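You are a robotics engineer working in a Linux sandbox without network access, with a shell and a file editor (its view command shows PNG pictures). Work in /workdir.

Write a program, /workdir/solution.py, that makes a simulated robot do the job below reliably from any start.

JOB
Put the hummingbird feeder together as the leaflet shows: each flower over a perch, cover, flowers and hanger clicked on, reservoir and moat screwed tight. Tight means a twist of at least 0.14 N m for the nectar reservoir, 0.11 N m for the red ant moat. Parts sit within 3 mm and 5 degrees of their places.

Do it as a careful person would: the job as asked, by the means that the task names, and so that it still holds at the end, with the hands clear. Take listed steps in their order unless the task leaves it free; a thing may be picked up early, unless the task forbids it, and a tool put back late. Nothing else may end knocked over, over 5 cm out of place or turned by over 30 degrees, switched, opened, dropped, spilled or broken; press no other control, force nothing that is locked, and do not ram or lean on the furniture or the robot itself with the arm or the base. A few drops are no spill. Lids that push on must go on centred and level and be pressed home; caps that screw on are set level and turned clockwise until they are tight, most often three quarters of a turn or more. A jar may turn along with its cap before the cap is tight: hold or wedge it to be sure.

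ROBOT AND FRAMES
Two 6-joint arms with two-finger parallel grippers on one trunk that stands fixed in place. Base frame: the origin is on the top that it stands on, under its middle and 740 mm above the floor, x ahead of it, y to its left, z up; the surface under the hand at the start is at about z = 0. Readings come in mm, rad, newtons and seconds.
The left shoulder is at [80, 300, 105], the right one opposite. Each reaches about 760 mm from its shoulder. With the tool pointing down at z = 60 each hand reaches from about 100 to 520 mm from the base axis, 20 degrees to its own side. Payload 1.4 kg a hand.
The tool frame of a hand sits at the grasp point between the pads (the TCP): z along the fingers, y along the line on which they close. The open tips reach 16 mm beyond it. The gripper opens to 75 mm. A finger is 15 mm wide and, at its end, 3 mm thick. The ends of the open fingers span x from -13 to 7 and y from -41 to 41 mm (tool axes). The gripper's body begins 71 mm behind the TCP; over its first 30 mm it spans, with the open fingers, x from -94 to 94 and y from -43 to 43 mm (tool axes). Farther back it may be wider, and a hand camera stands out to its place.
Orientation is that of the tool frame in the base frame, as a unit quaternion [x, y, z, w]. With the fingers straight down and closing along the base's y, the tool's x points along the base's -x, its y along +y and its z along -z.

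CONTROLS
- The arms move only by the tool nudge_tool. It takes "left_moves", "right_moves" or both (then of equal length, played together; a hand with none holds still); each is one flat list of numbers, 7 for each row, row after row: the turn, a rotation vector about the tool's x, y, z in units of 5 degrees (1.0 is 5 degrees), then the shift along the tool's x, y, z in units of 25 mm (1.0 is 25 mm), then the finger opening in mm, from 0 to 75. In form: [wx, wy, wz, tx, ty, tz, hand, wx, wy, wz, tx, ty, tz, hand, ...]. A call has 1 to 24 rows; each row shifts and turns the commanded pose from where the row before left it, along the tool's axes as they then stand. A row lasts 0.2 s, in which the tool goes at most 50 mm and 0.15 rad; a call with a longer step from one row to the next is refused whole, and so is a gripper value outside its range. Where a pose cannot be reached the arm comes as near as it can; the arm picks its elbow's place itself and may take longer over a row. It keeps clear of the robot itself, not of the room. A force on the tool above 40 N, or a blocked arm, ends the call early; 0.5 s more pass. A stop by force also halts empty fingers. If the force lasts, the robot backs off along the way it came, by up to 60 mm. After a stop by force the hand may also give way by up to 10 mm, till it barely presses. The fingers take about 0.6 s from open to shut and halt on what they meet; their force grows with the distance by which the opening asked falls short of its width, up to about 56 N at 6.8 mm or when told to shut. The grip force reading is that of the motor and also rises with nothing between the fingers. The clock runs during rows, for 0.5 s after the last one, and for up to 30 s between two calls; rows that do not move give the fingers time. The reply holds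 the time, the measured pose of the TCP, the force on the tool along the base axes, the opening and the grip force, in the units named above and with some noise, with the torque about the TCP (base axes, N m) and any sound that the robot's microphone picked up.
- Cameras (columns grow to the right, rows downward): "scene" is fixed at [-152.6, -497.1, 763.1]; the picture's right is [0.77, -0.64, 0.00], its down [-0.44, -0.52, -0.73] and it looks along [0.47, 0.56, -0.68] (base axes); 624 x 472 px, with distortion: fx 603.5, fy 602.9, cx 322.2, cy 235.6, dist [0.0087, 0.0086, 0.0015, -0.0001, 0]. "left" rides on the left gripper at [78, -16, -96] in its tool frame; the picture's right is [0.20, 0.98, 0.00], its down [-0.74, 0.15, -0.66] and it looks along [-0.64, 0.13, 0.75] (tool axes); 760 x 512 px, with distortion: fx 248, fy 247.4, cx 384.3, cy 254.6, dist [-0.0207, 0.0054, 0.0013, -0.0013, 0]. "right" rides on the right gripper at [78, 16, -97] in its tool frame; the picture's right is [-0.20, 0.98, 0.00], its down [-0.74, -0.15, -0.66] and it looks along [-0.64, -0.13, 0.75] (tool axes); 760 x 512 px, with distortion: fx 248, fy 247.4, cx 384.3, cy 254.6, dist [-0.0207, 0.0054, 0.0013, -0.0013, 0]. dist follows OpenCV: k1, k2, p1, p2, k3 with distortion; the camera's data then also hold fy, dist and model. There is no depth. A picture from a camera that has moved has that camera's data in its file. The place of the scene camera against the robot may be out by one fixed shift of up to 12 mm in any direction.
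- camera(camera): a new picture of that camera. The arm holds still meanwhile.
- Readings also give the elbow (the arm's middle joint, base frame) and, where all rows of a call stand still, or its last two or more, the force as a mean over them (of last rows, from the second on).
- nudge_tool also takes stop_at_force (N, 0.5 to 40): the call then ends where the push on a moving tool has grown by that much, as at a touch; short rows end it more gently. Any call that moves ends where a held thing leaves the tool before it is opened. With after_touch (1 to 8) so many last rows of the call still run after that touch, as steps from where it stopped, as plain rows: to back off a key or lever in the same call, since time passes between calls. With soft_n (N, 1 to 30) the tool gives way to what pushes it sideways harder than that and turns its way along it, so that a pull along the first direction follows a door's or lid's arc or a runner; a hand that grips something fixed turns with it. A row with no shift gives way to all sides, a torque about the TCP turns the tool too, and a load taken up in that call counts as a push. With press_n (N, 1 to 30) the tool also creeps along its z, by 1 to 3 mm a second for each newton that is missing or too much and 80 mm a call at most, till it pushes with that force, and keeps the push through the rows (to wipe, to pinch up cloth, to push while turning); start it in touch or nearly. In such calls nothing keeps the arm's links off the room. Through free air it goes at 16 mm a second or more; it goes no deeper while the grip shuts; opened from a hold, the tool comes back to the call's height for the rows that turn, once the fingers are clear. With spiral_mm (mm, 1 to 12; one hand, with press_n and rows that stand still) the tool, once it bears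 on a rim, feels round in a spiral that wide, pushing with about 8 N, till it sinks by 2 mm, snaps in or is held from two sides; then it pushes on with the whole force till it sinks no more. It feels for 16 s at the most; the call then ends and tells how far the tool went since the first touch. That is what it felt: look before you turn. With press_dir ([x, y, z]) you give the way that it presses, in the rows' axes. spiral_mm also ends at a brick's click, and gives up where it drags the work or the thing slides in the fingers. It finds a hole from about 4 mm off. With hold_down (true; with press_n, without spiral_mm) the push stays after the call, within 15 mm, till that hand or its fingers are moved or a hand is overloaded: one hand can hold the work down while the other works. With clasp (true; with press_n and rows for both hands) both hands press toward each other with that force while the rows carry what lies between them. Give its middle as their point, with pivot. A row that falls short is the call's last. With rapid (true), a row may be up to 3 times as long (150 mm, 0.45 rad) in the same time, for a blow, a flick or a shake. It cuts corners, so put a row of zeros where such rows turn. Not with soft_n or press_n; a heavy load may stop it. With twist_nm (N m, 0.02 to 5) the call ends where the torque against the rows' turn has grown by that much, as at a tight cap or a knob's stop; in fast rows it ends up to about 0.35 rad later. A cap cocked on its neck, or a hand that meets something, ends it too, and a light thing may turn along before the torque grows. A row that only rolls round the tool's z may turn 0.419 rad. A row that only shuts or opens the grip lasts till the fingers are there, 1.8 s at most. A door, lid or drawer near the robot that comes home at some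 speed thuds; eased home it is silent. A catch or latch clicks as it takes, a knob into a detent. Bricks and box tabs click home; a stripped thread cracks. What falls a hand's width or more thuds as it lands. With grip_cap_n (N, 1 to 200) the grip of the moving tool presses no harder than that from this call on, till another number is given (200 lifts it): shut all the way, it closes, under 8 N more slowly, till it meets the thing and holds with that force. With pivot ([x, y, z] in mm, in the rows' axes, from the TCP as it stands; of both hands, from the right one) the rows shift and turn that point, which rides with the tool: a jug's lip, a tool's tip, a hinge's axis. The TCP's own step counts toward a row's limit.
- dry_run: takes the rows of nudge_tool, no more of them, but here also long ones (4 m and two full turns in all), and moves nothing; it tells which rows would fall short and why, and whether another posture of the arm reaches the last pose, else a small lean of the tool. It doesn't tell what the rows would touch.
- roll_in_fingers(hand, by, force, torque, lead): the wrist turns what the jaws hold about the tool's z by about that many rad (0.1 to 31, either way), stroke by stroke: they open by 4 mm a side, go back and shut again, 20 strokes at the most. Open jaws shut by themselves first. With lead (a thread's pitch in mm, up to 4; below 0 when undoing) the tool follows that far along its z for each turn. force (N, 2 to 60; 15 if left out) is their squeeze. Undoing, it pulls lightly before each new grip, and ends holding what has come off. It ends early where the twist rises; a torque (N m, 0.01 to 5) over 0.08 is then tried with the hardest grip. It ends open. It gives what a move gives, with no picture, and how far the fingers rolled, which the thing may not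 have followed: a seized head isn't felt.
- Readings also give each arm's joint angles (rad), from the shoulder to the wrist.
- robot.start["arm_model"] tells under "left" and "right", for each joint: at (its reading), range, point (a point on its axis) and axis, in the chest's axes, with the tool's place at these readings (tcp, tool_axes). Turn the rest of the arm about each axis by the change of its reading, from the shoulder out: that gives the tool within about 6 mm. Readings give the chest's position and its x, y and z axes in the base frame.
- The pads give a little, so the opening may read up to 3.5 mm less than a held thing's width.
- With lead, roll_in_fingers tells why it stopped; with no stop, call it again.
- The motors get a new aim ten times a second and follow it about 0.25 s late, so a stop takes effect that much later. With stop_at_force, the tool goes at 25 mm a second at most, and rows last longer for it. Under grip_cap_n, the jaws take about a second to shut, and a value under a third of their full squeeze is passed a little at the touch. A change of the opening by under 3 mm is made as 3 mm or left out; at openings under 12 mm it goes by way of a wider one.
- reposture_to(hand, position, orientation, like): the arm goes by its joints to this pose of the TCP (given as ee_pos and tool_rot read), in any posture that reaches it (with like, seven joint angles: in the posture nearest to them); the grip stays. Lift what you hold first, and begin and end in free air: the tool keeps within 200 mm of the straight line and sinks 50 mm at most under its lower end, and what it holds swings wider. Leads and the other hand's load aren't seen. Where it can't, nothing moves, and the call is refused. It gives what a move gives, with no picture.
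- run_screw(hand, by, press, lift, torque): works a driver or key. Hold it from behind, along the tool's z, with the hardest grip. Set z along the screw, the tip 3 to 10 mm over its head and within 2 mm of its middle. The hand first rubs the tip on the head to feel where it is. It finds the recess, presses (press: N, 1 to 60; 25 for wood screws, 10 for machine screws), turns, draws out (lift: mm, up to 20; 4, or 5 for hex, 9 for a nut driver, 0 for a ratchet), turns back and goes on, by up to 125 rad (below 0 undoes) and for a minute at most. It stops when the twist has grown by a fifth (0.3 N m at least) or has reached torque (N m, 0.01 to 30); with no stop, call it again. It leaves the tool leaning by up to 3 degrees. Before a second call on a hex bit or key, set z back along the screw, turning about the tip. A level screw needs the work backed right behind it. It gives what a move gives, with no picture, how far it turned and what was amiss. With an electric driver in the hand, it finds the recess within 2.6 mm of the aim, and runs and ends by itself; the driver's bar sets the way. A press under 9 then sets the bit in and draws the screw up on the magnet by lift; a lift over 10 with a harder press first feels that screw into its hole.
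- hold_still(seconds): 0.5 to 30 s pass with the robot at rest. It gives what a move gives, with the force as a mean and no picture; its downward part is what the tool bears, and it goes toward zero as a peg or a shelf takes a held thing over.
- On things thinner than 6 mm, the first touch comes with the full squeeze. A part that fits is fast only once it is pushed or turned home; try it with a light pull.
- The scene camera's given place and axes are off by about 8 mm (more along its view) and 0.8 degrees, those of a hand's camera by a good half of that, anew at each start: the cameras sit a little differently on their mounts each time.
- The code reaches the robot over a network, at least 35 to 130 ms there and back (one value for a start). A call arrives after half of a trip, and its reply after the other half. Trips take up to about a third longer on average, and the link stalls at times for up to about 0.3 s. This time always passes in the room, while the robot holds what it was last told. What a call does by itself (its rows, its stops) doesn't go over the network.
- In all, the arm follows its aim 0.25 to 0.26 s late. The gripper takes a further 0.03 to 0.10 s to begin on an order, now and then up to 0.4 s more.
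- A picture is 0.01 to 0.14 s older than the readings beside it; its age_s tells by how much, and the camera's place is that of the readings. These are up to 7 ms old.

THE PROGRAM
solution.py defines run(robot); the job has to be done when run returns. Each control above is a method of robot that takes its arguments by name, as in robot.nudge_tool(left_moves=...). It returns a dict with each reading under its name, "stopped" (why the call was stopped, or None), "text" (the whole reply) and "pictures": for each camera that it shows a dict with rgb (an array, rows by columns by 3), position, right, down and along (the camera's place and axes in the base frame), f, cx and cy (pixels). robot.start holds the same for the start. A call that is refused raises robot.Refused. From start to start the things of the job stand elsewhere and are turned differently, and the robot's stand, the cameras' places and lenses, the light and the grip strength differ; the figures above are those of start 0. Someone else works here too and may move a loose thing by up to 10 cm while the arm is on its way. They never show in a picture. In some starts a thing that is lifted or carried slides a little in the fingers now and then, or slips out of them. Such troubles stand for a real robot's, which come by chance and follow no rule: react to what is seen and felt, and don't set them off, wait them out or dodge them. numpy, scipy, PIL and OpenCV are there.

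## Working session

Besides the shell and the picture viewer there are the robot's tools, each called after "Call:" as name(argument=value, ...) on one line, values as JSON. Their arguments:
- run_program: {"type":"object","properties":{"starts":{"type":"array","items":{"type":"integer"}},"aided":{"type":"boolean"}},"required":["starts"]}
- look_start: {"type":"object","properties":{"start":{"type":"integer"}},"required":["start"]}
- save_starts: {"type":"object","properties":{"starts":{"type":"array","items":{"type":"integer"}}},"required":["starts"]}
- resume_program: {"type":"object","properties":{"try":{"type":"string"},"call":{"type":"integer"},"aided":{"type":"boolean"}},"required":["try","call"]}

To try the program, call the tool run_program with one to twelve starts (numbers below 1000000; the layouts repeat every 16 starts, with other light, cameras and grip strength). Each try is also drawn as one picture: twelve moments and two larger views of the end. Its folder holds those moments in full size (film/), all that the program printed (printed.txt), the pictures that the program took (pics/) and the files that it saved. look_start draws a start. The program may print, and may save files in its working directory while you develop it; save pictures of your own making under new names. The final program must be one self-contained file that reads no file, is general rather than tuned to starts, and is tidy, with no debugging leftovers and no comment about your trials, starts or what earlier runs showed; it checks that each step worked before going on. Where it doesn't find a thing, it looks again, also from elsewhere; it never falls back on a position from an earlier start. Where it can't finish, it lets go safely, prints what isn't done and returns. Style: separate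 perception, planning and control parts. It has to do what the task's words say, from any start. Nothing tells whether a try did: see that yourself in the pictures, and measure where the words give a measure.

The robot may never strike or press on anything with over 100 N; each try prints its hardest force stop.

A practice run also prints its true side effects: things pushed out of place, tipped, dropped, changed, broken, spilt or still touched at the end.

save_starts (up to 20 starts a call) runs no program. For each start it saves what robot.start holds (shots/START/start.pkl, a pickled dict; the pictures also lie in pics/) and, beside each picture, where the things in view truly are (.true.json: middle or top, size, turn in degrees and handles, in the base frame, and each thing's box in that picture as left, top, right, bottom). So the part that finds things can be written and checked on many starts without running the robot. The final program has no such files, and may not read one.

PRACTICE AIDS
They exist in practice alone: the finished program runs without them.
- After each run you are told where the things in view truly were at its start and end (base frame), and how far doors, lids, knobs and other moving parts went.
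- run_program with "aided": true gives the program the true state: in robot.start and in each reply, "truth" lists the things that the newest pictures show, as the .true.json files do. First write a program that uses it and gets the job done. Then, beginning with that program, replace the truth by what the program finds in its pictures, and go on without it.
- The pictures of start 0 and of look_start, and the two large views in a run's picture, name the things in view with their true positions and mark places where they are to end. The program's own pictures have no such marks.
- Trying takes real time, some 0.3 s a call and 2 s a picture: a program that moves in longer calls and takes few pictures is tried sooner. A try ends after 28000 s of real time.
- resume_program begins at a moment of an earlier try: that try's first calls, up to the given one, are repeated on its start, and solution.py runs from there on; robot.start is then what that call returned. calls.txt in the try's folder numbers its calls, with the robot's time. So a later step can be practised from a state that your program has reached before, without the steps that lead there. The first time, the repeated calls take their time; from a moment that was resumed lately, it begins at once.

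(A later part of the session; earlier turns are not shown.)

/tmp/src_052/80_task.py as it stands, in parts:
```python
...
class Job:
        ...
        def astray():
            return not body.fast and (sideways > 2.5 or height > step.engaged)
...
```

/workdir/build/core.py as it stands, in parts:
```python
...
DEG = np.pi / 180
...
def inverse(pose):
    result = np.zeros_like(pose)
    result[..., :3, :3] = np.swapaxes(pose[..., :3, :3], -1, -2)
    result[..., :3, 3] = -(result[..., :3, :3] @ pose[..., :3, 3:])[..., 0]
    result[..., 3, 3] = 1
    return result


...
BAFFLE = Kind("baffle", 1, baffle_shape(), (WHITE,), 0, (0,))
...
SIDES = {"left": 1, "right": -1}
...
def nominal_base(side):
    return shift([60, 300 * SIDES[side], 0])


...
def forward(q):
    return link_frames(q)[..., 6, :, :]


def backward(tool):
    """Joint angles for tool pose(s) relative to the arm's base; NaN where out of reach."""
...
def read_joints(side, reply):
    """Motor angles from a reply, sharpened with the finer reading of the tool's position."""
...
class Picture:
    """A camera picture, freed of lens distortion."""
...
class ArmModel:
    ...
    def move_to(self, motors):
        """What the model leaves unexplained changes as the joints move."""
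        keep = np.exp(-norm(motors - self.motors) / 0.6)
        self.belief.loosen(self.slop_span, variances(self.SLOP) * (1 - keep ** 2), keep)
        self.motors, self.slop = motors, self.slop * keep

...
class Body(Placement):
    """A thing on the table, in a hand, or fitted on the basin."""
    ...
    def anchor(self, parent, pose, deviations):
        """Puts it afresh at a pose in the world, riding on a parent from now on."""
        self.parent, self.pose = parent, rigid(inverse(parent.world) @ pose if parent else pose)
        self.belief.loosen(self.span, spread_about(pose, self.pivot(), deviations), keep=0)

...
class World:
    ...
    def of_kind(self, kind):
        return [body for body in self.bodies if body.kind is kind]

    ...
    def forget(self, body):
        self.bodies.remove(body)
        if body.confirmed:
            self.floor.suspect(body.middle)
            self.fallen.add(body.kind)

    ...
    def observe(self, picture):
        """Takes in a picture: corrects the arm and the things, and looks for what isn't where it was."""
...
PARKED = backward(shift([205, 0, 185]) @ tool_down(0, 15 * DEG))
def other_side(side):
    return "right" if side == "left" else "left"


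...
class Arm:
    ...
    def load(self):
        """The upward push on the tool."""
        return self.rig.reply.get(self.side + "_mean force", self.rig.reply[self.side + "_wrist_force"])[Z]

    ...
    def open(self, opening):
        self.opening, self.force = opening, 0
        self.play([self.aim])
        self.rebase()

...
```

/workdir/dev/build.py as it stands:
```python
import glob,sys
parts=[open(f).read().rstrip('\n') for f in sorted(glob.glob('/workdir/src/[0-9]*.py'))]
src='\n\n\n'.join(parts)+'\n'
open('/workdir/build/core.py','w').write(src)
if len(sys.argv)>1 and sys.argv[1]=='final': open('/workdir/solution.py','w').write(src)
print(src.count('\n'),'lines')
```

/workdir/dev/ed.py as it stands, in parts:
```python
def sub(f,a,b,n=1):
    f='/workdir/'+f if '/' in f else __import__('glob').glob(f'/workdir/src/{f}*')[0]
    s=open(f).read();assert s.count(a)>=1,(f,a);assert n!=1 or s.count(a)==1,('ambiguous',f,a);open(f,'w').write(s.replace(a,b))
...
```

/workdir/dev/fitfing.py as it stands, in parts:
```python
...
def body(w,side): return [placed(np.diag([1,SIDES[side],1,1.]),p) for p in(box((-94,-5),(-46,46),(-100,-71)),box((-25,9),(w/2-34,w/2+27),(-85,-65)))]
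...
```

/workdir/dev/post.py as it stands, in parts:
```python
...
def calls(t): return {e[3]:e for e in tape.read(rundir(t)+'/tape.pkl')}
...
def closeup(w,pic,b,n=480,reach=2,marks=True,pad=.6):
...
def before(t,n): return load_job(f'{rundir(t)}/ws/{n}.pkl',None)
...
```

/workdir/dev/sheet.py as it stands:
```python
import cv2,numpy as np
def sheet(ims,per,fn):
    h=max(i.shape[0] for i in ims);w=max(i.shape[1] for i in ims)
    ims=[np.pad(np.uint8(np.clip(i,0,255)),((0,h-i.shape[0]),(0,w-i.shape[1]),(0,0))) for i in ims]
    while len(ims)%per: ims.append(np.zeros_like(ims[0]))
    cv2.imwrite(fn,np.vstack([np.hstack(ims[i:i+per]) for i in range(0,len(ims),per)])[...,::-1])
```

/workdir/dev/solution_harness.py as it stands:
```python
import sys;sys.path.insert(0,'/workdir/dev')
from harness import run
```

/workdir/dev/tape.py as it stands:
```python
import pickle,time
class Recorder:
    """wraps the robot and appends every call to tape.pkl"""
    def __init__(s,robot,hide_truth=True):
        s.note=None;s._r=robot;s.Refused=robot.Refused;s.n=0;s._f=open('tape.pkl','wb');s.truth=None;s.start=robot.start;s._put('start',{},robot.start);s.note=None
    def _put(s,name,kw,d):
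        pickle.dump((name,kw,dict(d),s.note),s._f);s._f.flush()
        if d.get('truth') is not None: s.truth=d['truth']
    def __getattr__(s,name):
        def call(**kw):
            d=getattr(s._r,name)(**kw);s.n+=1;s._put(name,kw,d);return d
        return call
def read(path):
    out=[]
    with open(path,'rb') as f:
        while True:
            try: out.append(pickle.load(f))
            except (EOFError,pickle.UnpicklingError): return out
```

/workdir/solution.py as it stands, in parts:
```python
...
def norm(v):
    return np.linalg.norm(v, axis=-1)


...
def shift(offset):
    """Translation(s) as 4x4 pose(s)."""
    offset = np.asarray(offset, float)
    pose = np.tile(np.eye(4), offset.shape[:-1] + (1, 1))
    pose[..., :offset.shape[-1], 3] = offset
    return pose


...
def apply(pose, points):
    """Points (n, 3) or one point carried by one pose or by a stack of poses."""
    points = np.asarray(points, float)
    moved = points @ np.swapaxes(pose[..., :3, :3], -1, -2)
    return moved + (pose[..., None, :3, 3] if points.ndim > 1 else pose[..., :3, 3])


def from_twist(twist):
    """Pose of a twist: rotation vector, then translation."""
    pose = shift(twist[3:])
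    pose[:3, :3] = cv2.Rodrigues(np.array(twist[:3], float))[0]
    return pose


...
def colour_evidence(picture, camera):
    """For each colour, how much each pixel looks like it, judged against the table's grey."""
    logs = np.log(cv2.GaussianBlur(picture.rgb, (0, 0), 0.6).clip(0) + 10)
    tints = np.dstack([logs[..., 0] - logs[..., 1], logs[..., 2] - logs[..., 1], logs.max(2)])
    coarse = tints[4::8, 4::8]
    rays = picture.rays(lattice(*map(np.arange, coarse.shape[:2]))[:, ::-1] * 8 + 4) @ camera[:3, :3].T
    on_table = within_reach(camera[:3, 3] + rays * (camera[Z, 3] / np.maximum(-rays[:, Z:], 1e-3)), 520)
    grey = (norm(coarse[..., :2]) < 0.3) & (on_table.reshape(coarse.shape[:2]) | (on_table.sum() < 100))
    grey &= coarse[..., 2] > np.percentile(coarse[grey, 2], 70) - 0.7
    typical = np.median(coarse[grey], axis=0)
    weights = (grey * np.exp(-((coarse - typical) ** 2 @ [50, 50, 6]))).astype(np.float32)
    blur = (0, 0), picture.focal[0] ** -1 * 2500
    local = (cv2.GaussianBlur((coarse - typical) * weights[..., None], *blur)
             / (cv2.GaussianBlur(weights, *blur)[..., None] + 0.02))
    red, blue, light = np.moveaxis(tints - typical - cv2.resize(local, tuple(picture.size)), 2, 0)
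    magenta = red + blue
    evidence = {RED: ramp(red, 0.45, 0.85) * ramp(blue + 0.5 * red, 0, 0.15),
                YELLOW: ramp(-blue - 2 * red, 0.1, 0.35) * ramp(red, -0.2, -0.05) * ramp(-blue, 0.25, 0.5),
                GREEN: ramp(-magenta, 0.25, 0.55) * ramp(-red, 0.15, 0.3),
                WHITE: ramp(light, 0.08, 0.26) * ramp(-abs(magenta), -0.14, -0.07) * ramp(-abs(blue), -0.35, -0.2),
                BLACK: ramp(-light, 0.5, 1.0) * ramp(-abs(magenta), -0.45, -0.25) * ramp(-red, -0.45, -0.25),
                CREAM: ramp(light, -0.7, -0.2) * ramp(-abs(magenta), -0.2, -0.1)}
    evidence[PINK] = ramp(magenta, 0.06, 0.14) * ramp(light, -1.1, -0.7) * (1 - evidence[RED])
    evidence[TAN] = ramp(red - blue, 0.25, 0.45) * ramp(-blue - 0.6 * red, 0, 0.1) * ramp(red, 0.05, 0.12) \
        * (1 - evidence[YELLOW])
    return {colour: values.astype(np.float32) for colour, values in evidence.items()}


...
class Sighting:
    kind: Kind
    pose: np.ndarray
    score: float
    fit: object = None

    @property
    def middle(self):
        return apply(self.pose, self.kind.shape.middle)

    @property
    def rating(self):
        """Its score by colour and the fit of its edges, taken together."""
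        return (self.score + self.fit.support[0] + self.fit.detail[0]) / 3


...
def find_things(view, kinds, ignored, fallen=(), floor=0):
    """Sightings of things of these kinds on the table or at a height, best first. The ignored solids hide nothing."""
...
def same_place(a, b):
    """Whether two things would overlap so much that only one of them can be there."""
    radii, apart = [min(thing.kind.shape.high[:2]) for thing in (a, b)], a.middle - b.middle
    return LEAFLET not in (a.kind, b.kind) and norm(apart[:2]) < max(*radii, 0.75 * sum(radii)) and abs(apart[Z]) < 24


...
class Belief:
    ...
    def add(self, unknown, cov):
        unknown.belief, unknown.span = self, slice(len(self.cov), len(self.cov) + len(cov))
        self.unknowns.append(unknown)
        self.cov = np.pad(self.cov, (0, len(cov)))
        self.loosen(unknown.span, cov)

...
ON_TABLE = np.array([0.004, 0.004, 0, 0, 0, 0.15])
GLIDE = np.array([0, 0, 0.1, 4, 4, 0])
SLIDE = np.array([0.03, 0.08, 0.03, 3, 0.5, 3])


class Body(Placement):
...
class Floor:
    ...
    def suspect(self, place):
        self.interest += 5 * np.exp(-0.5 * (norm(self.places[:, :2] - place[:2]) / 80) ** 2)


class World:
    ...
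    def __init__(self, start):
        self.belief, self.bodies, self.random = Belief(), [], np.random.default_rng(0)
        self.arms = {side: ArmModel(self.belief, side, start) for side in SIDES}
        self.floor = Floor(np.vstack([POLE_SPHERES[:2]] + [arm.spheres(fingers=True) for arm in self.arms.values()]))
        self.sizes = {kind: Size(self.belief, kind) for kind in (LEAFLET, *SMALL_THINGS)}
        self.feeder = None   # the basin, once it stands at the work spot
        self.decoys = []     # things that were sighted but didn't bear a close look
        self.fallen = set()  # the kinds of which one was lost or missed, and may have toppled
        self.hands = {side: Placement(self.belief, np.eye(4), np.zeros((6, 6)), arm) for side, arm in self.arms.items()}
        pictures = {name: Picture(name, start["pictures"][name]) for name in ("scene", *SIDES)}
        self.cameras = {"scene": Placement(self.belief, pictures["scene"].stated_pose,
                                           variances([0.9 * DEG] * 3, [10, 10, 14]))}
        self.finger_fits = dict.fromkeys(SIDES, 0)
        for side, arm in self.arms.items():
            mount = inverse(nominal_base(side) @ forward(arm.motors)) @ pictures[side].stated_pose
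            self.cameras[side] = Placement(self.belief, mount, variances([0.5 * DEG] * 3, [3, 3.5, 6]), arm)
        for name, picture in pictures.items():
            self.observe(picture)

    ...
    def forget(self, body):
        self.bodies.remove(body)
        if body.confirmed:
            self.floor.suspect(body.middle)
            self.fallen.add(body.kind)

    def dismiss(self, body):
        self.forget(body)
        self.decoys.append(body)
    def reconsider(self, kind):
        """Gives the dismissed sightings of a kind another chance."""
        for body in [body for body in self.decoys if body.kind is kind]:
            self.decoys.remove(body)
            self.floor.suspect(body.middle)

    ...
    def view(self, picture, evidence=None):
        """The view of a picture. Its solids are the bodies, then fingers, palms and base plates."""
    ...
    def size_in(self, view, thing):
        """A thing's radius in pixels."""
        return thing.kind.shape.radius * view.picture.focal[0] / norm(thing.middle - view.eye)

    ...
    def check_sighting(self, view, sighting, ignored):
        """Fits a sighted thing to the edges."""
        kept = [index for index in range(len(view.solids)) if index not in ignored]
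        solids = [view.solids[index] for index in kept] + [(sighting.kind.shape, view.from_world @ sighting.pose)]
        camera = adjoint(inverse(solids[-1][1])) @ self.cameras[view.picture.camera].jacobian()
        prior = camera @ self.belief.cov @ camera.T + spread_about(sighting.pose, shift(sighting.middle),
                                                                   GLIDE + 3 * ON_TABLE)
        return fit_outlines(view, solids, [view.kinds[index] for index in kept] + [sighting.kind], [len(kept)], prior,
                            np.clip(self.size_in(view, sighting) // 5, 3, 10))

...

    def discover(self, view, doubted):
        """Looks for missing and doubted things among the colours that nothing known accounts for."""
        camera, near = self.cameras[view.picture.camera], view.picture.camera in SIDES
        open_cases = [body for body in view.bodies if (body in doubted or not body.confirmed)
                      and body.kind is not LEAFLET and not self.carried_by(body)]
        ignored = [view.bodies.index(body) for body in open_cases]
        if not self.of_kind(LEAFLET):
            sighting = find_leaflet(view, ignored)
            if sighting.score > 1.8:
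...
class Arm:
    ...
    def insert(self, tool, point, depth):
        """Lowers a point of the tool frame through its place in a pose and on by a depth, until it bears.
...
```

```bash
cd /workdir; sed -n 128,225p src/50_filter.py; sed -n 1,204p src/60_room.py
```

```text
        rows, twists = to_tool @ self.base.jacobian(), to_tool @ joint_twists(frames)
        rows[:, self.span] = np.c_[twists, twists * gravity_torques(self.motors), twists]
        return rows

    def spheres(self, angles=None, fingers=False):
        """Spheres over the links and the hand, as the arm stands or at other angles."""
        frames = self.base.world @ link_frames(self.angles if angles is None else angles)
        hand = hand_spheres(self.side, round(self.width))[0 if fingers else FINGER_SPHERES:]
        return np.r_[np.c_[link_spheres(frames)], np.c_[apply(frames[6], hand[:, :3]), hand[:, 3]]]


SUPPORTED, CONVINCING = 0.62, 0.7  # shares of a silhouette that lie on edges
# Colours in Lab, for the step to expect across an edge.
LAB = {RED: (45, 55, 35), PINK: (70, 14, 4), YELLOW: (80, -10, 70), GREEN: (45, -32, 22), WHITE: (90, 0, 1),
       BLACK: (15, 0, 0), TAN: (62, 8, 28), CREAM: (80, 1, 5), None: (62, 0, -1)}


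def contrast(inside, outside):
    """The direction of the colour step across an edge. The faint edges of clear plastic count for more."""
    step = np.subtract(LAB[outside], LAB[inside]) * [0.3, 1, 1]
    return step / norm(step) * (2.5 if inside == PINK else 1) if norm(step) > 3 else np.zeros(3)


@dataclass
class Fit:
    """Poses of some solids in the camera frame, measured on their outlines."""
    poses: list
    rows: np.ndarray      # whitened weights on the stacked twists of the poses
    offsets: np.ndarray   # what is left of the whitened misfit at these poses
    support: np.ndarray   # for each solid, the share of its silhouette that lies on edges
    detail: np.ndarray    # the same for all its edges, inner ones included
    extent: np.ndarray    # the number of points on its silhouette

    @property
    def overall(self):
        return np.average(self.support, weights=self.extent + 1)


def visible_outline(view, solids, index, kinds):
    """A solid's outline clear of the arms, and the colour step to expect across each point."""
    outline = trace(view.picture, solids, index)
    points = apply(solids[index][1], outline.points)
    outline = outline[sphere_depths(points[:, :2] / points[:, 2:], *view.spheres) > points[:, 2]]
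    if kinds[index] is None:
        outline = outline[outline.behind < 0]
    colours = kinds[index].colour_at(outline.points) if kinds[index] else np.full(len(outline), BLACK)
    beyond = [kind.colours[len(kind.colours) // 2] if kind else BLACK for kind in kinds] + [None]
    steps = {(colour, other): contrast(colour, beyond[other]) * (other != index)
             for colour, other in set(zip(colours, outline.behind))}
    return outline, np.array([steps[pair] for pair in zip(colours, outline.behind)]).reshape(-1, 3)


def edge_equations(picture, pose, outline, contrasts, reach):
    """Normal equations for the twist that lays an outline on the edges, and which points lie there."""
    points = apply(pose, outline.points)
    scale = picture.focal[0] / np.median(points[:, Z])
    offsets, strengths = find_edges(picture, picture.pixels(points), outline.normals, contrasts, reach)
    outer = contrasts.any(1)
    weights = ramp(strengths, 1, 7) / (1 + (offsets / max(reach / 3, 0.6)) ** 2) * np.where(outer, 1, 0.6)
    weights *= min(0.35, 40 / len(outline)) / (0.4 ** 2 + (0.15 * scale) ** 2)
    rows = np.c_[edge_jacobian(picture, pose, outline), outer, offsets]
    normal = rows.T @ (rows * weights[:, None])
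    normal -= np.outer(normal[6], normal[6]) / (normal[6, 6] + 0.35 ** -2)
    return normal[:6, :6], normal[:6, 7], (abs(offsets) < 1 + 0.3 * scale) & (strengths > 2)


def fit_outlines(view, solids, kinds, indices, prior, reach):
    """Fits some of the solids to the picture's edges, under a prior covariance on their stacked twists."""
    solids, starts, size = list(solids), [solids[index][1] for index in indices], 6 * len(indices)
    twists, (support, detail, extent) = np.zeros(size), np.zeros((3, len(indices)))
    reaches = np.r_[reach, np.round(np.geomspace(reach, 2, 5))]
    for step, reach in enumerate(reaches):
        for index, start, twist in zip(indices, starts, twists.reshape(-1, 6)):
            solids[index] = solids[index][0], start @ from_twist(twist)
        if step % 4 == 0:
            outlines = [visible_outline(view, solids, index, kinds) for index in indices]
        information, pull = np.zeros((size, size)), np.zeros(size)
        for k, (index, (outline, contrasts)) in enumerate(zip(indices, outlines)):
            if len(outline) >= 12:
                own = slice(6 * k, 6 * k + 6)
                information[own, own], pull[own], on_edge = edge_equations(
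                    view.picture, solids[index][1], outline, contrasts, reach)
                outer = contrasts.any(1)
                detail[k], extent[k] = on_edge.mean(), outer.sum()
                support[k] = (on_edge[outer].sum() + 3 * detail[k]) / (extent[k] + 3)
        twists = prior @ np.linalg.solve(np.eye(size) + information @ prior, pull + information @ twists)
    rows, offsets = np.zeros((size, size)), np.zeros(size)
    for k, index in enumerate(indices):
        (shape, pose), own = solids[index], slice(6 * k, 6 * k + 6)
        sight = apply(pose, shape.middle) @ pose[:3, :3]
        blur = 0.1 + 0.002 * shape.radius + 0.25 * norm(sight) / view.picture.focal[0]
        floor = spread_about(np.eye(4), shift(shape.middle), [blur / shape.radius + 0.002] * 3 + [blur] * 3)
        floor[3:, 3:] += np.outer(sight, sight) * (0.6 * blur / shape.radius) ** 2
        limited = np.linalg.solve(np.eye(6) + information[own, own] @ floor, np.c_[information[own, own], pull[own]])
        values, vectors = np.linalg.eigh((limited[:, :6] + limited[:, :6].T) / 2)
        roots = np.sqrt(values.clip(1e-9)) * (support[k] > SUPPORTED)
        rows[own, own], offsets[own] = roots[:, None] * vectors.T, vectors.T @ limited[:, 6] * roots / values.clip(1e-9)
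    return Fit([solids[index][1] for index in indices], rows, offsets, support, detail, extent)
# ======================================================================================
# Planning: clearance, paths and viewpoints
# ======================================================================================

ROOMY = 40.0  # a gap this wide is as good as any
JOINT_REACH = np.array([400, 400, 330, 240, 190, 100])  # how far the hand moves for a radian of each joint
PARKED = backward(shift([205, 0, 185]) @ tool_down(0, 15 * DEG))


def other_side(side):
    return "right" if side == "left" else "left"


class Cluster:
    """Spheres that stand still, as an obstacle."""

    def __init__(self, spheres):
        self.centres, self.radii = spheres[:, :3], spheres[:, 3]
        self.low, self.high = (self.centres - spheres[:, 3:]).min(0), (self.centres + spheres[:, 3:]).max(0)

    def gaps(self, points, radii, limit):
        radii = np.broadcast_to(radii, points.shape[:-1])
        result = np.full(radii.shape, float(limit))
        near = norm(points - np.clip(points, self.low, self.high)) < radii + limit
        result[near] = (cdist(points[near], self.centres) - self.radii).min(1) - radii[near]
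        return result


@dataclass
class Clearance:
    """Gaps between an arm and its surroundings, one row for each posture."""
    things: np.ndarray
    robot: np.ndarray
    table: np.ndarray
    overhang: np.ndarray  # how far the arm stands out of the space that is known to have no walls

    @property
    def least(self):
        return np.c_[self.things, self.robot, self.table].min(1)


class Room:
    """What one arm can reach and what it has to keep clear of."""
    ROBOT_MARGIN, FOOT_MARGIN, ARM_MARGIN, JOINT_MARGIN = 12, 7, 8, 1.5 * DEG

    def __init__(self, world, side, without=(), other_parked=False):
        self.side, self.arm, self.floor = side, world.arms[side], world.floor
        self.base, carried = self.arm.base.world, world.carried_by(self.arm)
        self.things = [body for body in world.bodies if body not in carried and body not in without]
        self.load = np.zeros((0, 4))
        for body in carried:
            if body not in without:
                points = body.kind.shape.samples(max(4, body.kind.shape.radius // 7))
                self.load = np.r_[self.load, np.c_[apply(inverse(self.arm.world) @ body.world, points),
                                                   np.ones(len(points))]]
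        other = world.arms[other_side(side)]
        spheres = other.spheres(PARKED if other_parked else None, fingers=True)
        self.clusters = [Cluster(POLE_SPHERES), Cluster(spheres + [0, 0, 0, self.ARM_MARGIN])]
        self.feet = [arm.base.world[:3, 3] for arm in world.arms.values()]
        errors = self.arm.errors(self.arm.angles)
        self.low, self.high = JOINT_LOW + errors.clip(min=0), JOINT_HIGH + errors.clip(max=0)
        self.low[ELBOW] = STRAIGHTEST + errors[ELBOW]

    def reach(self, tools):
        """Joint angles for tool poses, and by how much they stay within their ranges (below 0: not at all)."""
        q = backward(inverse(self.base) @ tools)
        return q, np.nan_to_num(np.minimum(q - self.low, self.high - q).min(-1) - self.JOINT_MARGIN, nan=-1)

    def clearance(self, q, opening):
        frames = self.base @ link_frames(q)
        links, link_radii = link_spheres(frames)
        hand = np.r_[hand_spheres(self.side, round(opening)), self.load]
        centres = np.concatenate([links[:, BASE_SPHERES:], apply(frames[:, 6], hand[:, :3])], 1)
        radii = np.r_[link_radii[BASE_SPHERES:], hand[:, 3]]
        bottoms = centres[..., Z] - radii
        things = np.full((len(q), len(self.things)), ROOMY)
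        for column, body in enumerate(self.things):
            shape, middle = body.kind.shape, body.middle
            rows, spheres = np.nonzero(abs(centres[..., X] - middle[X]) < radii + shape.radius + ROOMY)
            near = norm(centres[rows, spheres] - middle) < radii[spheres] + shape.radius + ROOMY
            rows, spheres = rows[near], spheres[near]
            gaps = shape.gaps(apply(inverse(body.world), centres[rows, spheres]), radii[spheres], ROOMY)
            np.minimum.at(things[:, column], rows, gaps)
        robot = [cluster.gaps(centres, radii, ROOMY + self.ROBOT_MARGIN).min(1) for cluster in self.clusters]
        outer = np.unique(np.r_[np.arange(0, len(hand), 7), np.flatnonzero(hand[:, 3] > 8)]) - len(hand)
        robot.append((norm(centres[:, outer, None] - links[:, None, :UPPER_SPHERES]) - radii[outer, None]
                      - link_radii[:UPPER_SPHERES]).min((1, 2)))
        past_elbow = slice(UPPER_SPHERES - BASE_SPHERES, None)
        feet = [(norm((abs(centres[:, past_elbow] - foot) - FOOT).clip(0)) - radii[past_elbow]).min(1)
                for foot in self.feet]
        robot = np.minimum(np.min(robot, 0) - self.ROBOT_MARGIN, np.min(feet, 0) - self.FOOT_MARGIN).clip(max=ROOMY)
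        bulky = radii > 8
        overhang = (self.floor.beyond(centres[:, bulky]) + radii[bulky]).max(1).clip(0)
        return Clearance(things, robot, bottoms.min(1), overhang)


def densified(start, end, step):
    return np.linspace(start, end, int(norm((end - start) * JOINT_REACH) / step) + 2)


def waypoints(room, start, goal, random):
    """Postures that a path may pass: above and behind both ends, and at random between them."""
    ends = room.base @ forward(np.array([start, goal]))
    escapes = [shift(distance * direction / norm(direction)) @ tool for tool in ends for distance in (30, 65, 110)
               for direction in (UP, 0.2 * UP - tool[:3, Z], 1.2 * UP - tool[:3, Z])]
    count = 70
    blends = start + random.uniform(-0.1, 1.1, (count, 1)) * (goal - start)
    lifted = shift(random.normal(0, 35, (count, 3)) + random.uniform(30, 170, (count, 1)) * UP) @ forward(blends)
    drawn_in = (spin(blends[:, 0]) @ shift(random.uniform([160, 0, 110], [360, 0, 320], (count, 3)))
                @ tool_down(0, random.uniform(0, 1, count)))
    q = backward(np.concatenate([inverse(room.base) @ escapes, lifted, drawn_in]))
    q[-count:, 4:] = blends[:, 4:] * random.uniform(0, 1, (count, 2))
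    return np.clip(q[np.isfinite(q).all(1)], room.low + room.JOINT_MARGIN, room.high - room.JOINT_MARGIN)


def find_path(room, goal, opening, random):
    """A path of joint angles to the goal and the gap all along it, or None. Loads are carried low."""
    def judge(q):
        clearance = room.clearance(q, opening)
        crowding = 0.5 * (ROOMY / clearance.least.clip(1, ROOMY) - 1) ** 2
        height = ramp(clearance.table, 55, 250) * (len(room.load) > 0)
        return clearance.least, 1 + crowding + (clearance.overhang / 15) ** 2 + 2 * height
    nodes = np.r_[[room.arm.angles, goal], waypoints(room, room.arm.angles, goal, random)]
    gaps, rates = judge(nodes)
    if gaps[1] < -1:
        return None
    narrowest = min(5, gaps[:2].min() - 2)
    usable = (gaps > max(narrowest, 5)) | (np.arange(len(nodes)) < 2)
    nodes, rates = nodes[usable], np.r_[1, 1, rates[usable][2:]]
    costs = 25 + cdist(nodes * JOINT_REACH, nodes * JOINT_REACH) * np.minimum(rates, rates[:, None])
    checked, best, least = {}, None, np.inf
    for _ in range(120):
        totals, previous = dijkstra(costs, indices=0, return_predecessors=True)
        if totals[1] >= 0.85 * least:
            break
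        legs, node = [], 1
        while node:
            legs.insert(0, (previous[node], node))
            node = previous[node]
        for a, b in legs:
            if (a, b) not in checked:
                q = densified(nodes[a], nodes[b], 7)
                gaps, rates = judge(q)
                checked[a, b], checked[b, a] = (q, gaps), (q[::-1], gaps[::-1])
                length = norm((nodes[b] - nodes[a]) * JOINT_REACH)
                costs[a, b] = costs[b, a] = 25 + length * rates.mean() if gaps.min() >= narrowest else np.inf
        total = sum(costs[leg] for leg in legs)
        if total < least:
            best, least = legs, total
    if best is None:
        return None
    return tuple(np.concatenate([checked[leg][part][k > 0:] for k, leg in enumerate(best)]) for part in (0, 1))


def way_out(room, tool, opening, distance):
    """The pose to which the open hand best draws back from a tool pose in a straight line."""
    shares, options = np.linspace(0, 1, 9), []
    for up, back, flat in ((1, 0, 0), (1, 0.6, 0), (0.5, 1, 0), (0, 1, 0), (-0.25, 1, 0), (0, 1, 1)):
        direction = up * UP - back * tool[:3, Z] * [1, 1, 1 - flat] + 1e-6
        tools = shift(np.outer(shares, distance * direction / norm(direction))) @ tool
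        q, spare = room.reach(tools)
        count = max(1, int(np.cumprod(spare > -room.JOINT_MARGIN / 2).sum()))
        clearance = room.clearance(np.nan_to_num(q[:count]), opening)
        gaps = clearance.least
        options.append((3 * min(gaps.min() - gaps[0], 0) + min(gaps[-1], 20) + count + 2 * up
                        - clearance.overhang[-1] / 4, tools[count - 1]))
    return max(options, key=lambda option: option[0])[1]


def viewpoints(world, side, points, weights, distances, subjects=(), shunned=()):
    """Postures from which the hand's camera sees the weighted points well, best first.

    The subjects are the things that the points belong to; shunned are camera places that didn't help.
    """
    room, mount, random, count = Room(world, side), world.cameras[side].pose, world.random, 2500
    weights = weights / weights.sum()
    aims = points[random.choice(len(points), count, p=weights)]
    outward = np.arctan2(*(aims - room.base[:3, 3])[:, 1::-1].T)
    turns = tool_down(outward + random.uniform(-1.8, 1.8, count), random.uniform(-0.5, 1.4, count))
    rays = random.uniform([-0.7, -0.75, 1], [0.7, -0.3, 1], (count, 3))
    offsets = rays / norm(rays)[:, None] * random.uniform(*distances, (count, 1))
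    tools = shift(aims - (turns @ mount @ shift(offsets))[:, :3, 3]) @ turns
    q, spare = room.reach(tools)
    usable = np.flatnonzero((spare > 0.05) & (tools[:, Z, 3] > 70))[:600]
    q, cameras = q[usable], tools[usable] @ mount
    clearance, local = room.clearance(q, room.arm.width), apply(inverse(cameras), points)
    slopes = local[..., :2] / local[..., 2:].clip(1)
    framed = (abs(slopes[..., X]) < 1.25) & (abs(slopes[..., Y] + 0.52) < 0.4)
    steep = ramp((cameras[:, None, Z, 3] - points[:, Z] / 2) / norm(local), 0, 0.5)
    worth = weights * framed * steep * (distances[0] / norm(local)).clip(max=1) ** 0.7
    costs = (clearance.overhang / 60 + 0.02 * norm(q - room.arm.angles) + 1 - ramp(clearance.least, 20, ROOMY)
             + sum(0.4 * ramp(-norm(cameras[:, :3, 3] - eye), -110, 0) for eye in shunned))
    values = np.where(clearance.least > 20, worth.sum(1) - costs, -np.inf)
    best = [index for index in np.argsort(-values)[:24] if np.isfinite(values[index])]
    other = world.arms[other_side(side)]
    spheres = np.r_[POLE_SPHERES, other.spheres()]
    solids = [(body.kind.shape, body.world) for body in world.bodies if body not in subjects]
    solids.append((hand_shapes(other.side, round(max(other.width, 1), 1))[0], other.world))
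    for index in best:
        to_camera = inverse(cameras[index])
        depths = np.minimum(first_hits(slopes[index], [(shape, to_camera @ pose) for shape, pose in solids])[0],
                            sphere_depths(slopes[index], apply(to_camera, spheres[:, :3]), spheres[:, 3]))
        values[index] = worth[index] @ (depths > local[index, :, Z] - 3) - costs[index]
    return [(values[index], q[index]) for index in sorted(best, key=lambda index: -values[index])[:3]]
```

```bash
cd /workdir; cp dev/solution_harness.py solution.py; echo '{"setbacks":2}' > dev/limit.json; cat dev/lg.sh dev/pp dev/ed.py; cat dev/exp_late.py | head -30; sed -n 1,30p dev/data.py
```

```text
#!/bin/bash
# lg.sh try from to : log without rows, loose things and travel lines
awk -v a=${2:-0} -v b=${3:-99999} '$1>=a && $1<=b' $( [ -d /workdir/runs/$1 ] && echo /workdir/runs/$1 || echo /workdir/runs/$1* )/log.txt | grep -v '^ *[0-9]* *[0-9]* *\. ' | grep -v 'travel() -> True\|approach(\|close() ->\|let_go\|take(\|look_at_part\|place() ->' | sed -E 's/ (lea|dry|flo|per|res|moa|han|cov|baf|bas)[0-9]*( |$)/ /g; s/ (lea|dry|flo|per|res|moa|han|cov|baf|bas)[0-9]*( |$)/ /g; s/ (lea|dry|flo|per|res|moa|han|cov|baf|bas)[0-9]*( |$)/ /g; s/ [a-z]{3}F( |$)/ /g; s/ [a-z]{3}F( |$)/ /g; s/ [a-z]{3}F( |$)/ /g; s/ basF\[[^]]*\]//; s/ +/ /g; s/ [0-9.]+s( |$)/ /; s/^ ?([0-9]+) [0-9]+/\1/; s/\. / /g; s/\.\]/]/g; s/\[ /[/g' | cut -c1-170
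#!/bin/bash
# runs stdin with post.py loaded
export OMP_NUM_THREADS=1; cd /workdir/dev; { echo "import sys;sys.path.insert(0,'/workdir/dev')"; echo "from post import *"; cat; } > /tmp/pp_$$.py; python3 /tmp/pp_$$.py; rm /tmp/pp_$$.py
def sub(f,a,b,n=1):
    f='/workdir/'+f if '/' in f else __import__('glob').glob(f'/workdir/src/{f}*')[0]
    s=open(f).read();assert s.count(a)>=1,(f,a);assert n!=1 or s.count(a)==1,('ambiguous',f,a);open(f,'w').write(s.replace(a,b))
def block(f,a,b,new):
    """replaces from the text a up to (not including) the text b"""
    f='/workdir/'+f if '/' in f else __import__('glob').glob(f'/workdir/src/{f}*')[0]
    s=open(f).read();i=s.index(a);j=s.index(b,i+1) if b else len(s);open(f,'w').write(s[:i]+new+s[j:])
# reports every click only after the press has ended, and loses each kind's first part after it is let go
put_on=Job.put_on;press=Job.press;nudge=Rig.nudge;lost=set();rng=np.random.default_rng(7);S=dict(pressing=False,held=False)
def nd(rig,*a,**kw):
    had=SNAP in rig.sounds
    try: return nudge(rig,*a,**kw)
    finally:
        if S['pressing'] and SNAP in rig.sounds and not had: rig.sounds.discard(SNAP);S['held']=True
        elif not S['pressing'] and S['held']: rig.sounds.add(SNAP);S['held']=False;log('EXP late click')
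def pr(job,*a):
    S['pressing']=True
    try: press(job,*a)
    finally: S['pressing']=False
def put(job,step,body,move,seat):
    put_on(job,step,body,move,seat)
    if step not in lost:
        lost.add(step);a=rng.uniform(0,6.28);d=max(45,1.3*min(step.kind.shape.high[:2]))
        body.anchor(body.parent,shift([d*np.cos(a),d*np.sin(a),4])@body.world,JUST_LET_GO);body.seen=False
        log(f'EXP displaced {step.kind.name}')
Job.put_on=put;Job.press=pr;Rig.nudge=nd
job.run()
import sys;sys.path[:0]=['/workdir/build','/workdir/dev']
from core import *
import pickle,json,glob,tape,time
from sheet import sheet
np.set_printoptions(suppress=True,precision=2,linewidth=170)
NAMES={'feeder basin':BASIN,'white baffle ring':BAFFLE,'green perch':PERCH,'feeder cover':COVER,'yellow flower port':FLOWER,'nectar reservoir':RESERVOIR,'red ant moat':MOAT,'hanger':HANGER,'drying block':BLOCK,'leaflet':LEAFLET}
def true_pose(t):
    k=NAMES[t['name']];a=t['yaw']*DEG+{BASIN:45,COVER:45,RESERVOIR:180,LEAFLET:90}.get(k,0)*DEG
    return k,shift(t['centre'][:2])@spin(a)@k.rests()[0]
def things(s): return json.load(open(f'/workdir/shots/{s%16}/pics/000_scene.true.json'))['things']
def start(s): return pickle.load(open(f'/workdir/shots/{s}/start.pkl','rb'))
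def surveys(): return {int(f.split('start')[1].split('/')[0]):f for f in sorted(glob.glob('/workdir/runs/040*/tape.pkl'))}
def u8(rgb,g=1): return (255*(np.clip(rgb,0,255)/255)**g).astype(np.uint8)
```

Call:
run_program(starts=[215], aided=true)

```text
start 215: the program ran to its end; ended at 896 s after 386 calls; force stops 0; side effects: none; picture: runs/091_start215/film.png
truly, at the start (base frame, mm): feeder basin middle [275.0, 17.0, 13.0], turned -167.0 degrees; white baffle ring middle [102.0, 109.0, 9.0], turned -64.0 degrees; green perch middle [181.0, 258.0, 10.0], turned 146.0 degrees; green perch middle [552.0, 349.0, 10.0], turned -131.0 degrees; green perch middle [210.0, -396.0, 10.0], turned -130.0 degrees; green perch middle [418.0, -94.0, 10.0], turned -76.0 degrees; feeder cover middle [442.0, 209.0, 15.0], turned -95.0 degrees; yellow flower port middle [516.0, -287.0, 11.0], turned -113.0 degrees; yellow flower port middle [208.0, -148.0, 11.0], turned -103.0 degrees; yellow flower port middle [516.0, -345.0, 11.0], turned -176.0 degrees; yellow flower port middle [295.0, -169.0, 11.0], turned -116.0 degrees; nectar reservoir middle [358.0, -300.0, 29.0], turned 66.0 degrees; red ant moat middle [363.0, -175.0, 20.0], turned -46.0 degrees; hanger middle [460.0, 16.0, 8.0], turned -152.0 degrees; drying block middle [460.0, -200.0, 13.0], turned -90.0 degrees; leaflet middle [653.0, -64.0, 133.0], turned -90.0 degrees
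truly, at the end (base frame, mm): feeder basin middle [283.0, 0.0, 13.0], turned 179.0 degrees; white baffle ring middle [283.0, 0.0, 13.0], turned -93.0 degrees; green perch middle [214.0, -68.0, 14.0], turned -136.0 degrees; green perch middle [352.0, -70.0, 14.0], turned -46.0 degrees; feeder cover middle [283.0, 0.0, 34.0], turned 89.0 degrees; yellow flower port middle [248.0, -34.0, 41.0], turned -82.0 degrees; yellow flower port middle [249.0, 35.0, 41.0], turned -121.0 degrees; yellow flower port middle [318.0, 34.0, 41.0], turned -75.0 degrees; yellow flower port middle [318.0, -35.0, 41.0], turned 62.0 degrees; nectar reservoir middle [353.0, -323.0, 29.0], turned -77.0 degrees; red ant moat middle [363.0, -175.0, 20.0], turned -46.0 degrees; hanger middle [460.0, 16.0, 8.0], turned -152.0 degrees; drying block middle [460.0, -200.0, 13.0], turned -90.0 degrees; leaflet middle [653.0, -64.0, 133.0], turned -90.0 degrees
[145] stopped in row 3 (right hand): the held thing left the tool; the commanded pose is now the measured one. [386] the reservoir slipped out of the fingers. ENOUGH
calls 386 pics 84 clock 896 real 774 cpu 207
```

```bash
cd /workdir; cp dev/versions/090.py solution.py; cp -r src /tmp/src090; python3 - <<'E'
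import sys;sys.path.insert(0,'/workdir/dev')
from ed import *
sub('45','''    grey &= coarse[..., 2] > np.percentile''','''    grey |= not grey.any()
    grey &= coarse[..., 2] > np.percentile''')
sub('45','''    fit: object = None

    @property
    def middle''','''    fit: object = None
    leaning: bool = False  # it may lie on other things, at a tilt

    @property
    def middle''')
sub('55','''SLIDE = np.array([0.03, 0.08, 0.03, 3, 0.5, 3])
''','''SLIDE = np.array([0.03, 0.08, 0.03, 3, 0.5, 3])
LEANING = np.array([0.15, 0.15, 0, 6, 6, 8])
''')
sub('55','''        self.fallen = set()  # the kinds of which one was lost or missed, and may have toppled
''','''        self.fallen = set()  # the kinds of which one was lost or missed, and may have toppled
        self.astray = set()  # the kinds of which one was sought in vain, and may lie on other things
        self.last_seen = {}  # where one of a kind was lost
''')
sub('55','''            self.fallen.add(body.kind)

    def dismiss''','''            self.fallen.add(body.kind)
            self.last_seen[body.kind] = body.middle

    def dismiss''')
sub('55','''        """Gives the dismissed sightings of a kind another chance."""
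''','''        """Gives the dismissed sightings of a kind another chance, and the place where one was lost."""
        self.astray.add(kind)
        if kind in self.last_seen:
            self.floor.suspect(self.last_seen[kind])
''')
sub('55','''                                                                   GLIDE + 3 * ON_TABLE)
''','''                                                                   GLIDE + 3 * ON_TABLE + LEANING * sighting.leaning)
''')
sub('55','''    def discover(self, view, doubted):''','''    def tilt_sighting(self, view, sighting, ignored):
        """Tries a leaning thing at tilts and distances round the sighted pose, then round the best of these."""
        for narrowing in (1, 0.4):
            start, middle = sighting.pose, sighting.middle
            for twist in self.random.normal(size=(20, 6)) * narrowing * [0.25, 0.25, 0.2, 2, 2, 2]:
                depth = (middle - view.eye) / norm(middle - view.eye) * self.random.normal() * narrowing * 14
                pose = shift(middle + depth) @ from_twist(twist) @ shift(-middle) @ start
                fit = self.check_sighting(view, replace(sighting, pose=pose), ignored)
                fitted = replace(sighting, pose=view.camera @ fit.poses[0], fit=fit)
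                if fitted.rating > sighting.rating and apply(fitted.pose, fitted.kind.shape.vertices)[:, Z].min() > -6:
                    sighting.pose, sighting.fit = fitted.pose, fit

    def sight_leaning(self, view, kind, ignored):
        """The few best sightings of a part that may lie on other things, fitted to the edges."""
        twins = [body for index, body in enumerate(view.bodies) if body.kind is kind and index not in ignored]
        sightings = [replace(sighting, leaning=True) for floor in (10, 30)
                     for sighting in find_things(view, [kind], ignored, [kind], floor)
                     if self.size_in(view, sighting) > 12
                     and not any(same_place(replace(sighting, pose=twin.world), sighting) for twin in twins)]
        for sighting in sightings:
            sighting.fit = self.check_sighting(view, sighting, ignored)
        sightings = sorted(sightings, key=lambda sighting: -sighting.rating)[:3]
        for sighting in sightings:
            self.tilt_sighting(view, sighting, ignored)
        return sightings

    def discover(self, view, doubted):''')
E
python3 dev/build.py; cat dev/post.py; cat runs/090_start215/pics/093_right.json
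```

```text
3278 lines
"""offline: replays a recorded try from a checkpoint with the current code's perception"""
import sys;sys.path[:0]=['/workdir/dev']
import harness as H
from harness import *
import tape
from sheet import sheet
def u8(rgb,g=1): return (255*(np.clip(rgb,0,255)/255)**g).astype(np.uint8)
def rundir(t): return glob.glob(f'/workdir/runs/{t}*')[0] if '_' not in t or not os.path.isdir(f'/workdir/runs/{t}') else f'/workdir/runs/{t}'
@lru_cache(maxsize=2)
def calls(t): return {e[3]:e for e in tape.read(rundir(t)+'/tape.pkl')}
class Stop(BaseException): pass
class Player:
    class Refused(Exception): pass
    def __init__(s,t,n,end): s.c=calls(t);s.n=n;s.end=end;s.start=s.c[min(s.c)][2] if n==min(s.c) else dict(s.c[n][2],pictures={})
    def shut(s,kw): return [(k,kw[k][-1]==0) for k in kw if k.endswith('moves')]
    def __getattr__(s,name):
        def call(**kw):
            if s.n>=s.end or s.n+1 not in s.c: raise Stop
            if name=='camera':
                while s.c[s.n+1][0]!='camera':
                    s.n+=1;s.last=s.c[s.n][2]
                    for side,m in s.job.world.arms.items(): m.move_to(read_joints(side,s.last));m.width=s.last[side+'_grip_width']
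                    if s.n>=s.end or s.n+1 not in s.c: raise Stop
                if s.c[s.n+1][1]!=kw: print('DIVERGED at',s.n);raise Stop
            elif s.c[s.n+1][0]!=name or (s.shut(kw)!=s.shut(s.c[s.n+1][1]) and 0):
                G['proxy'].n=s.n-1;return dict(s.last,heard=None)
            if name!='camera':
                k=s.n+1
                while k in s.c and s.c[k][0]==name and s.shut(kw)!=s.shut(s.c[k][1]): k+=1
                if k not in s.c or s.c[k][0]!=name: G['proxy'].n=s.n-1;return dict(s.last,heard=None)
                s.n=k-1
            s.n+=1;G['proxy'].n=s.n-1;e=s.c[s.n]
            if name!='camera': s.last=e[2]
            return e[2]
        return call
_ins=[]
def play(t,end,hook=None,verbose=False,first=None):
    """runs the job on the tape from the last checkpoint before `first or end` up to call `end`"""
    cks={int(os.path.basename(f).split('_')[0]):f for f in glob.glob(rundir(t)+'/ck/*.pkl')}
    n=max(k for k in cks if k<=(end-1 if first is None else first))
    G['log']=sys.stdout if verbose else open(os.devnull,'w');G['hook']=hook
    if not _ins: instrument();_ins.append(1)
    pl=Player(t,n,end);px=G['proxy']=Proxy(pl,n,record=False);pl.last=calls(t)[max(k for k in calls(t) if k<=n and calls(t)[k][0]!='camera')][2]
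    job=pl.job=load_job(cks[n],px) if n else Job(px);job.rig.reply=pl.last
    core.print=lambda *a:log('PRINT '+' '.join(map(str,a)))
    try: job.run()
    except Stop: pass
    return job
def pic(t,n): e=calls(t)[n];c=e[1]['camera'];return Picture(c,e[2]['pictures'][c])
def truth(t,n): return calls(t)[n][2].get('truth')
def draw(w,pic,scale=1):
    v=w.view(pic);im=u8(cv2.resize(pic.rgb,None,fx=scale,fy=scale,interpolation=cv2.INTER_CUBIC),.75)
    for i,(sh,pose) in enumerate(v.solids[:-4]):
        o=trace(pic,v.solids,i);b=v.bodies[i] if i<len(v.bodies) else None
        col=(255,255,0) if b is None else (0,255,255) if b.seen else (0,0,255) if b.confirmed else (255,0,255)
        for u in pic.pixels(apply(pose,o.points)): cv2.circle(im,tuple((((u+.5)*scale-.5)*16).astype(int).tolist()),9,col,-1,cv2.LINE_AA,4)
    return im
def closeup(w,pic,b,n=480,reach=2,marks=True,pad=.6):
    v=w.view(pic);solids,kinds,i=v.solids,v.kinds,v.bodies.index(b)
    sh,P=solids[i];u=pic.pixels(apply(P,sh.vertices)).clip(0,pic.size);c=(u.min(0)+u.max(0))/2;h=(u.max(0)-u.min(0)).max()*pad+3;k=n/2/h
    im=u8(cv2.warpAffine(pic.rgb,np.array([[k,0,n/2-k*c[0]],[0,k,n/2-k*c[1]]]),(n,n),flags=cv2.INTER_CUBIC))
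    o,con=visible_outline(v,solids,i,kinds)
    if len(o)>2 and marks:
        X_=apply(P,o.points);off,st=find_edges(pic,pic.pixels(X_),o.normals,con,reach);on=edge_equations(pic,P,o,con,reach)[2]
        for u,nn,f,s_,ok,out in zip(pic.pixels(X_),o.normals,off,st,on,con.any(1)):
            a=tuple((((u-c)*k+n/2)*16).astype(int).tolist());e=tuple((((u+nn*f-c)*k+n/2)*16).astype(int).tolist())
            col=((0,255,0) if out else (0,200,255)) if ok else (255,0,0) if s_>2 else (0,0,255)
            cv2.circle(im,a,16,col,-1,cv2.LINE_AA,4);cv2.line(im,a,e,col,1,cv2.LINE_AA,4)
    return np.ascontiguousarray(im[::-1,::-1]) if pic.camera!='scene' else im
def before(t,n): return load_job(f'{rundir(t)}/ws/{n}.pkl',None)
def after(t,n): w=before(t,n);w.observe(pic(t,n));return w
def focus(w,kind,cam): return max(w.of_kind(kind),key=lambda b:(isinstance(b.parent,ArmModel),b.unsettled,b.seen,-norm(b.middle-w.cameras[cam].world[:3,3])))
def shots(t,ns,kind,n=400,raw=False,pad=.6,state=after):
    ims=[]
    for k in ns:
        w=state(t,k);p=pic(t,k);b=focus(w,kind,p.camera)
        for m in ([False,True] if raw else [True]):
            im=closeup(w,p,b,n,marks=m,pad=pad);cv2.putText(im,str(k),(4,16),0,.5,(255,255,0));ims.append(im)
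    return ims
{"position": [216.2, 3.5, 142.0], "right": [-0.0007, 0.9975, 0.07], "down": [0.5286, -0.0591, 0.8468], "along": [0.8488, 0.0377, -0.5272], "f": 248.0, "cx": 384.3, "cy": 254.6, "fy": 247.4, "dist": [-0.0207, 0.0054, 0.0013, -0.0013, 0], "model": "radial", "age_s": 0.046}
```

```bash
cd /workdir; grep -n "CK" runs/091_start215/log.txt | head -5; ls runs/091_start215/ws | sort -n | head -30 | tr '\n' ' '; cat > dev/t215.py <<'E'
from post import *
from PIL import Image
def data(n):
    f,=glob.glob(f'/workdir/runs/090_start215/pics/{n:03d}_*.png');d=json.load(open(f[:-3]+'json'));d['rgb']=np.array(Image.open(f).convert('RGB'));return f.split('_')[-1][:-4],d
st=calls('091_start215')[0][2]
mounts={s:inverse(nominal_base(s)@forward(read_joints(s,st)))@Picture(s,st['pictures'][s]).stated_pose for s in SIDES}
def setup(n,ws):
    w=before('091_start215',ws);w.astray=set();w.last_seen={}
    for b in w.of_kind(BAFFLE): w.forget(b)
    w.feeder.anchor(None,shift([3,-1])@w.feeder.world,ON_TABLE+GLIDE)
    side,d=data(n);p=Picture(side,d)
    w.arms[side].move_to(backward(inverse(nominal_base(side))@p.stated_pose@inverse(mounts[side])));w.arms[side].width=14 if side=='right' else 75
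    w.arms[other_side(side)].move_to(PARKED)
    return w,p
E
dev/pp <<'E'
from t215 import *
ws=min(int(os.path.basename(f)[:-4]) for f in glob.glob('/workdir/runs/091_start215/ws/*.pkl') if int(os.path.basename(f)[:-4])>45)
ims=[]
for n in (75,78,87,93,97,99,102):
    w,p=setup(n,ws);w.observe(p);t=time.time();v=w.view(p)
    ss=w.sight_leaning(v,BAFFLE,[i for i,b in enumerate(v.bodies) if not b.confirmed])
    print(n,f'{time.time()-t:.1f}s',w.feeder.middle,[(s.middle.round(),round(np.arccos(s.pose[2,2])/DEG),s.pose[:2,2].round(2).tolist(),round(float(s.score),2),s.fit.support.round(2).tolist(),s.fit.detail.round(2).tolist()) for s in ss])
    if ss:
        s=max(ss,key=lambda s:s.rating);b=Body(w.belief,BAFFLE);b.anchor(None,s.pose,ON_TABLE);w.bodies.append(b);ims.append(closeup(w,p,b,320))
sheet(ims,4,'/tmp/s.png')
E
```

```text
2:   0      0 == CK look_round 
49:  29    114 == CK place_basin 
75:  45    144 == CK a baffle
114:  71    195 == CK a baffle
116:  71    195 == CK a baffle
2.pkl 4.pkl 6.pkl 8.pkl 11.pkl 13.pkl 15.pkl 17.pkl 19.pkl 21.pkl 24.pkl 26.pkl 27.pkl 29.pkl 32.pkl 36.pkl 38.pkl 45.pkl 49.pkl 54.pkl 56.pkl 58.pkl 71.pkl 74.pkl 79.pkl 82.pkl 84.pkl 86.pkl 87.pkl 94.pkl 75 5.7s [287.    0.1  12.8] [(array([252.,   9.,  28.]), 21, [0.35, -0.1], 0.61, [0.98], [0.92]), (array([244.,   1.,  27.]), 40, [-0.25, -0.59], 0.6, [0.99], [0.7]), (array([252.,   9.,  28.]), 22, [0.35, -0.11], 0.7, [0.99], [0.93])]
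78 6.5s [286.5   0.1  12.8] [(array([252.,   9.,  29.]), 22, [0.37, -0.1], 0.57, [1.0], [0.99]), (array([247.,   6.,  27.]), 21, [0.02, -0.35], 0.57, [0.99], [0.75]), (array([247.,   6.,  27.]), 20, [0.03, -0.33], 0.57, [0.99], [0.76])]
87 3.9s [287.   -1.1  12.8] [(array([253.,  42.,  52.]), 11, [0.19, -0.01], 0.48, [0.69], [0.52]), (array([544., -10.,  43.]), 46, [0.72, 0.0], 0.51, [0.62], [0.66]), (array([251.,  20.,  36.]), 16, [0.28, -0.04], 0.47, [0.89], [0.6])]
93 3.0s [286.2   0.4  12.8] [(array([ 504., -103.,   45.]), 11, [0.13, 0.13], 0.5, [0.43], [0.39]), (array([ 553., -216.,   42.]), 26, [-0.43, 0.11], 0.52, [0.44], [0.29]), (array([ 519., -110.,   37.]), 35, [0.57, -0.09], 0.47, [0.53], [0.4])]
97 6.1s [287.8  -1.   12.8] [(array([251.,  10.,  28.]), 23, [0.38, -0.11], 0.49, [0.98], [0.95]), (array([251.,  10.,  28.]), 23, [0.38, -0.11], 0.51, [0.97], [0.95]), (array([251.,  10.,  28.]), 23, [0.38, -0.11], 0.5, [0.98], [0.95])]
99 5.6s [287.8  -1.   12.8] [(array([497.,  51.,  42.]), 6, [0.03, -0.1], 0.49, [0.48], [0.41]), (array([251.,  10.,  28.]), 22, [0.36, -0.09], 0.53, [0.95], [0.79]), (array([251.,   9.,  28.]), 22, [0.37, -0.09], 0.53, [0.96], [0.8])]
102 3.2s [286.9  -1.6  12.8] [(array([251.,   6.,  27.]), 22, [0.37, -0.09], 0.45, [0.88], [0.87]), (array([ 534., -160.,   25.]), 27, [0.45, -0.01], 0.56, [0.55], [0.59]), (array([ 557., -151.,   17.]), 22, [0.36, 0.05], 0.5, [0.87], [0.77])]
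```

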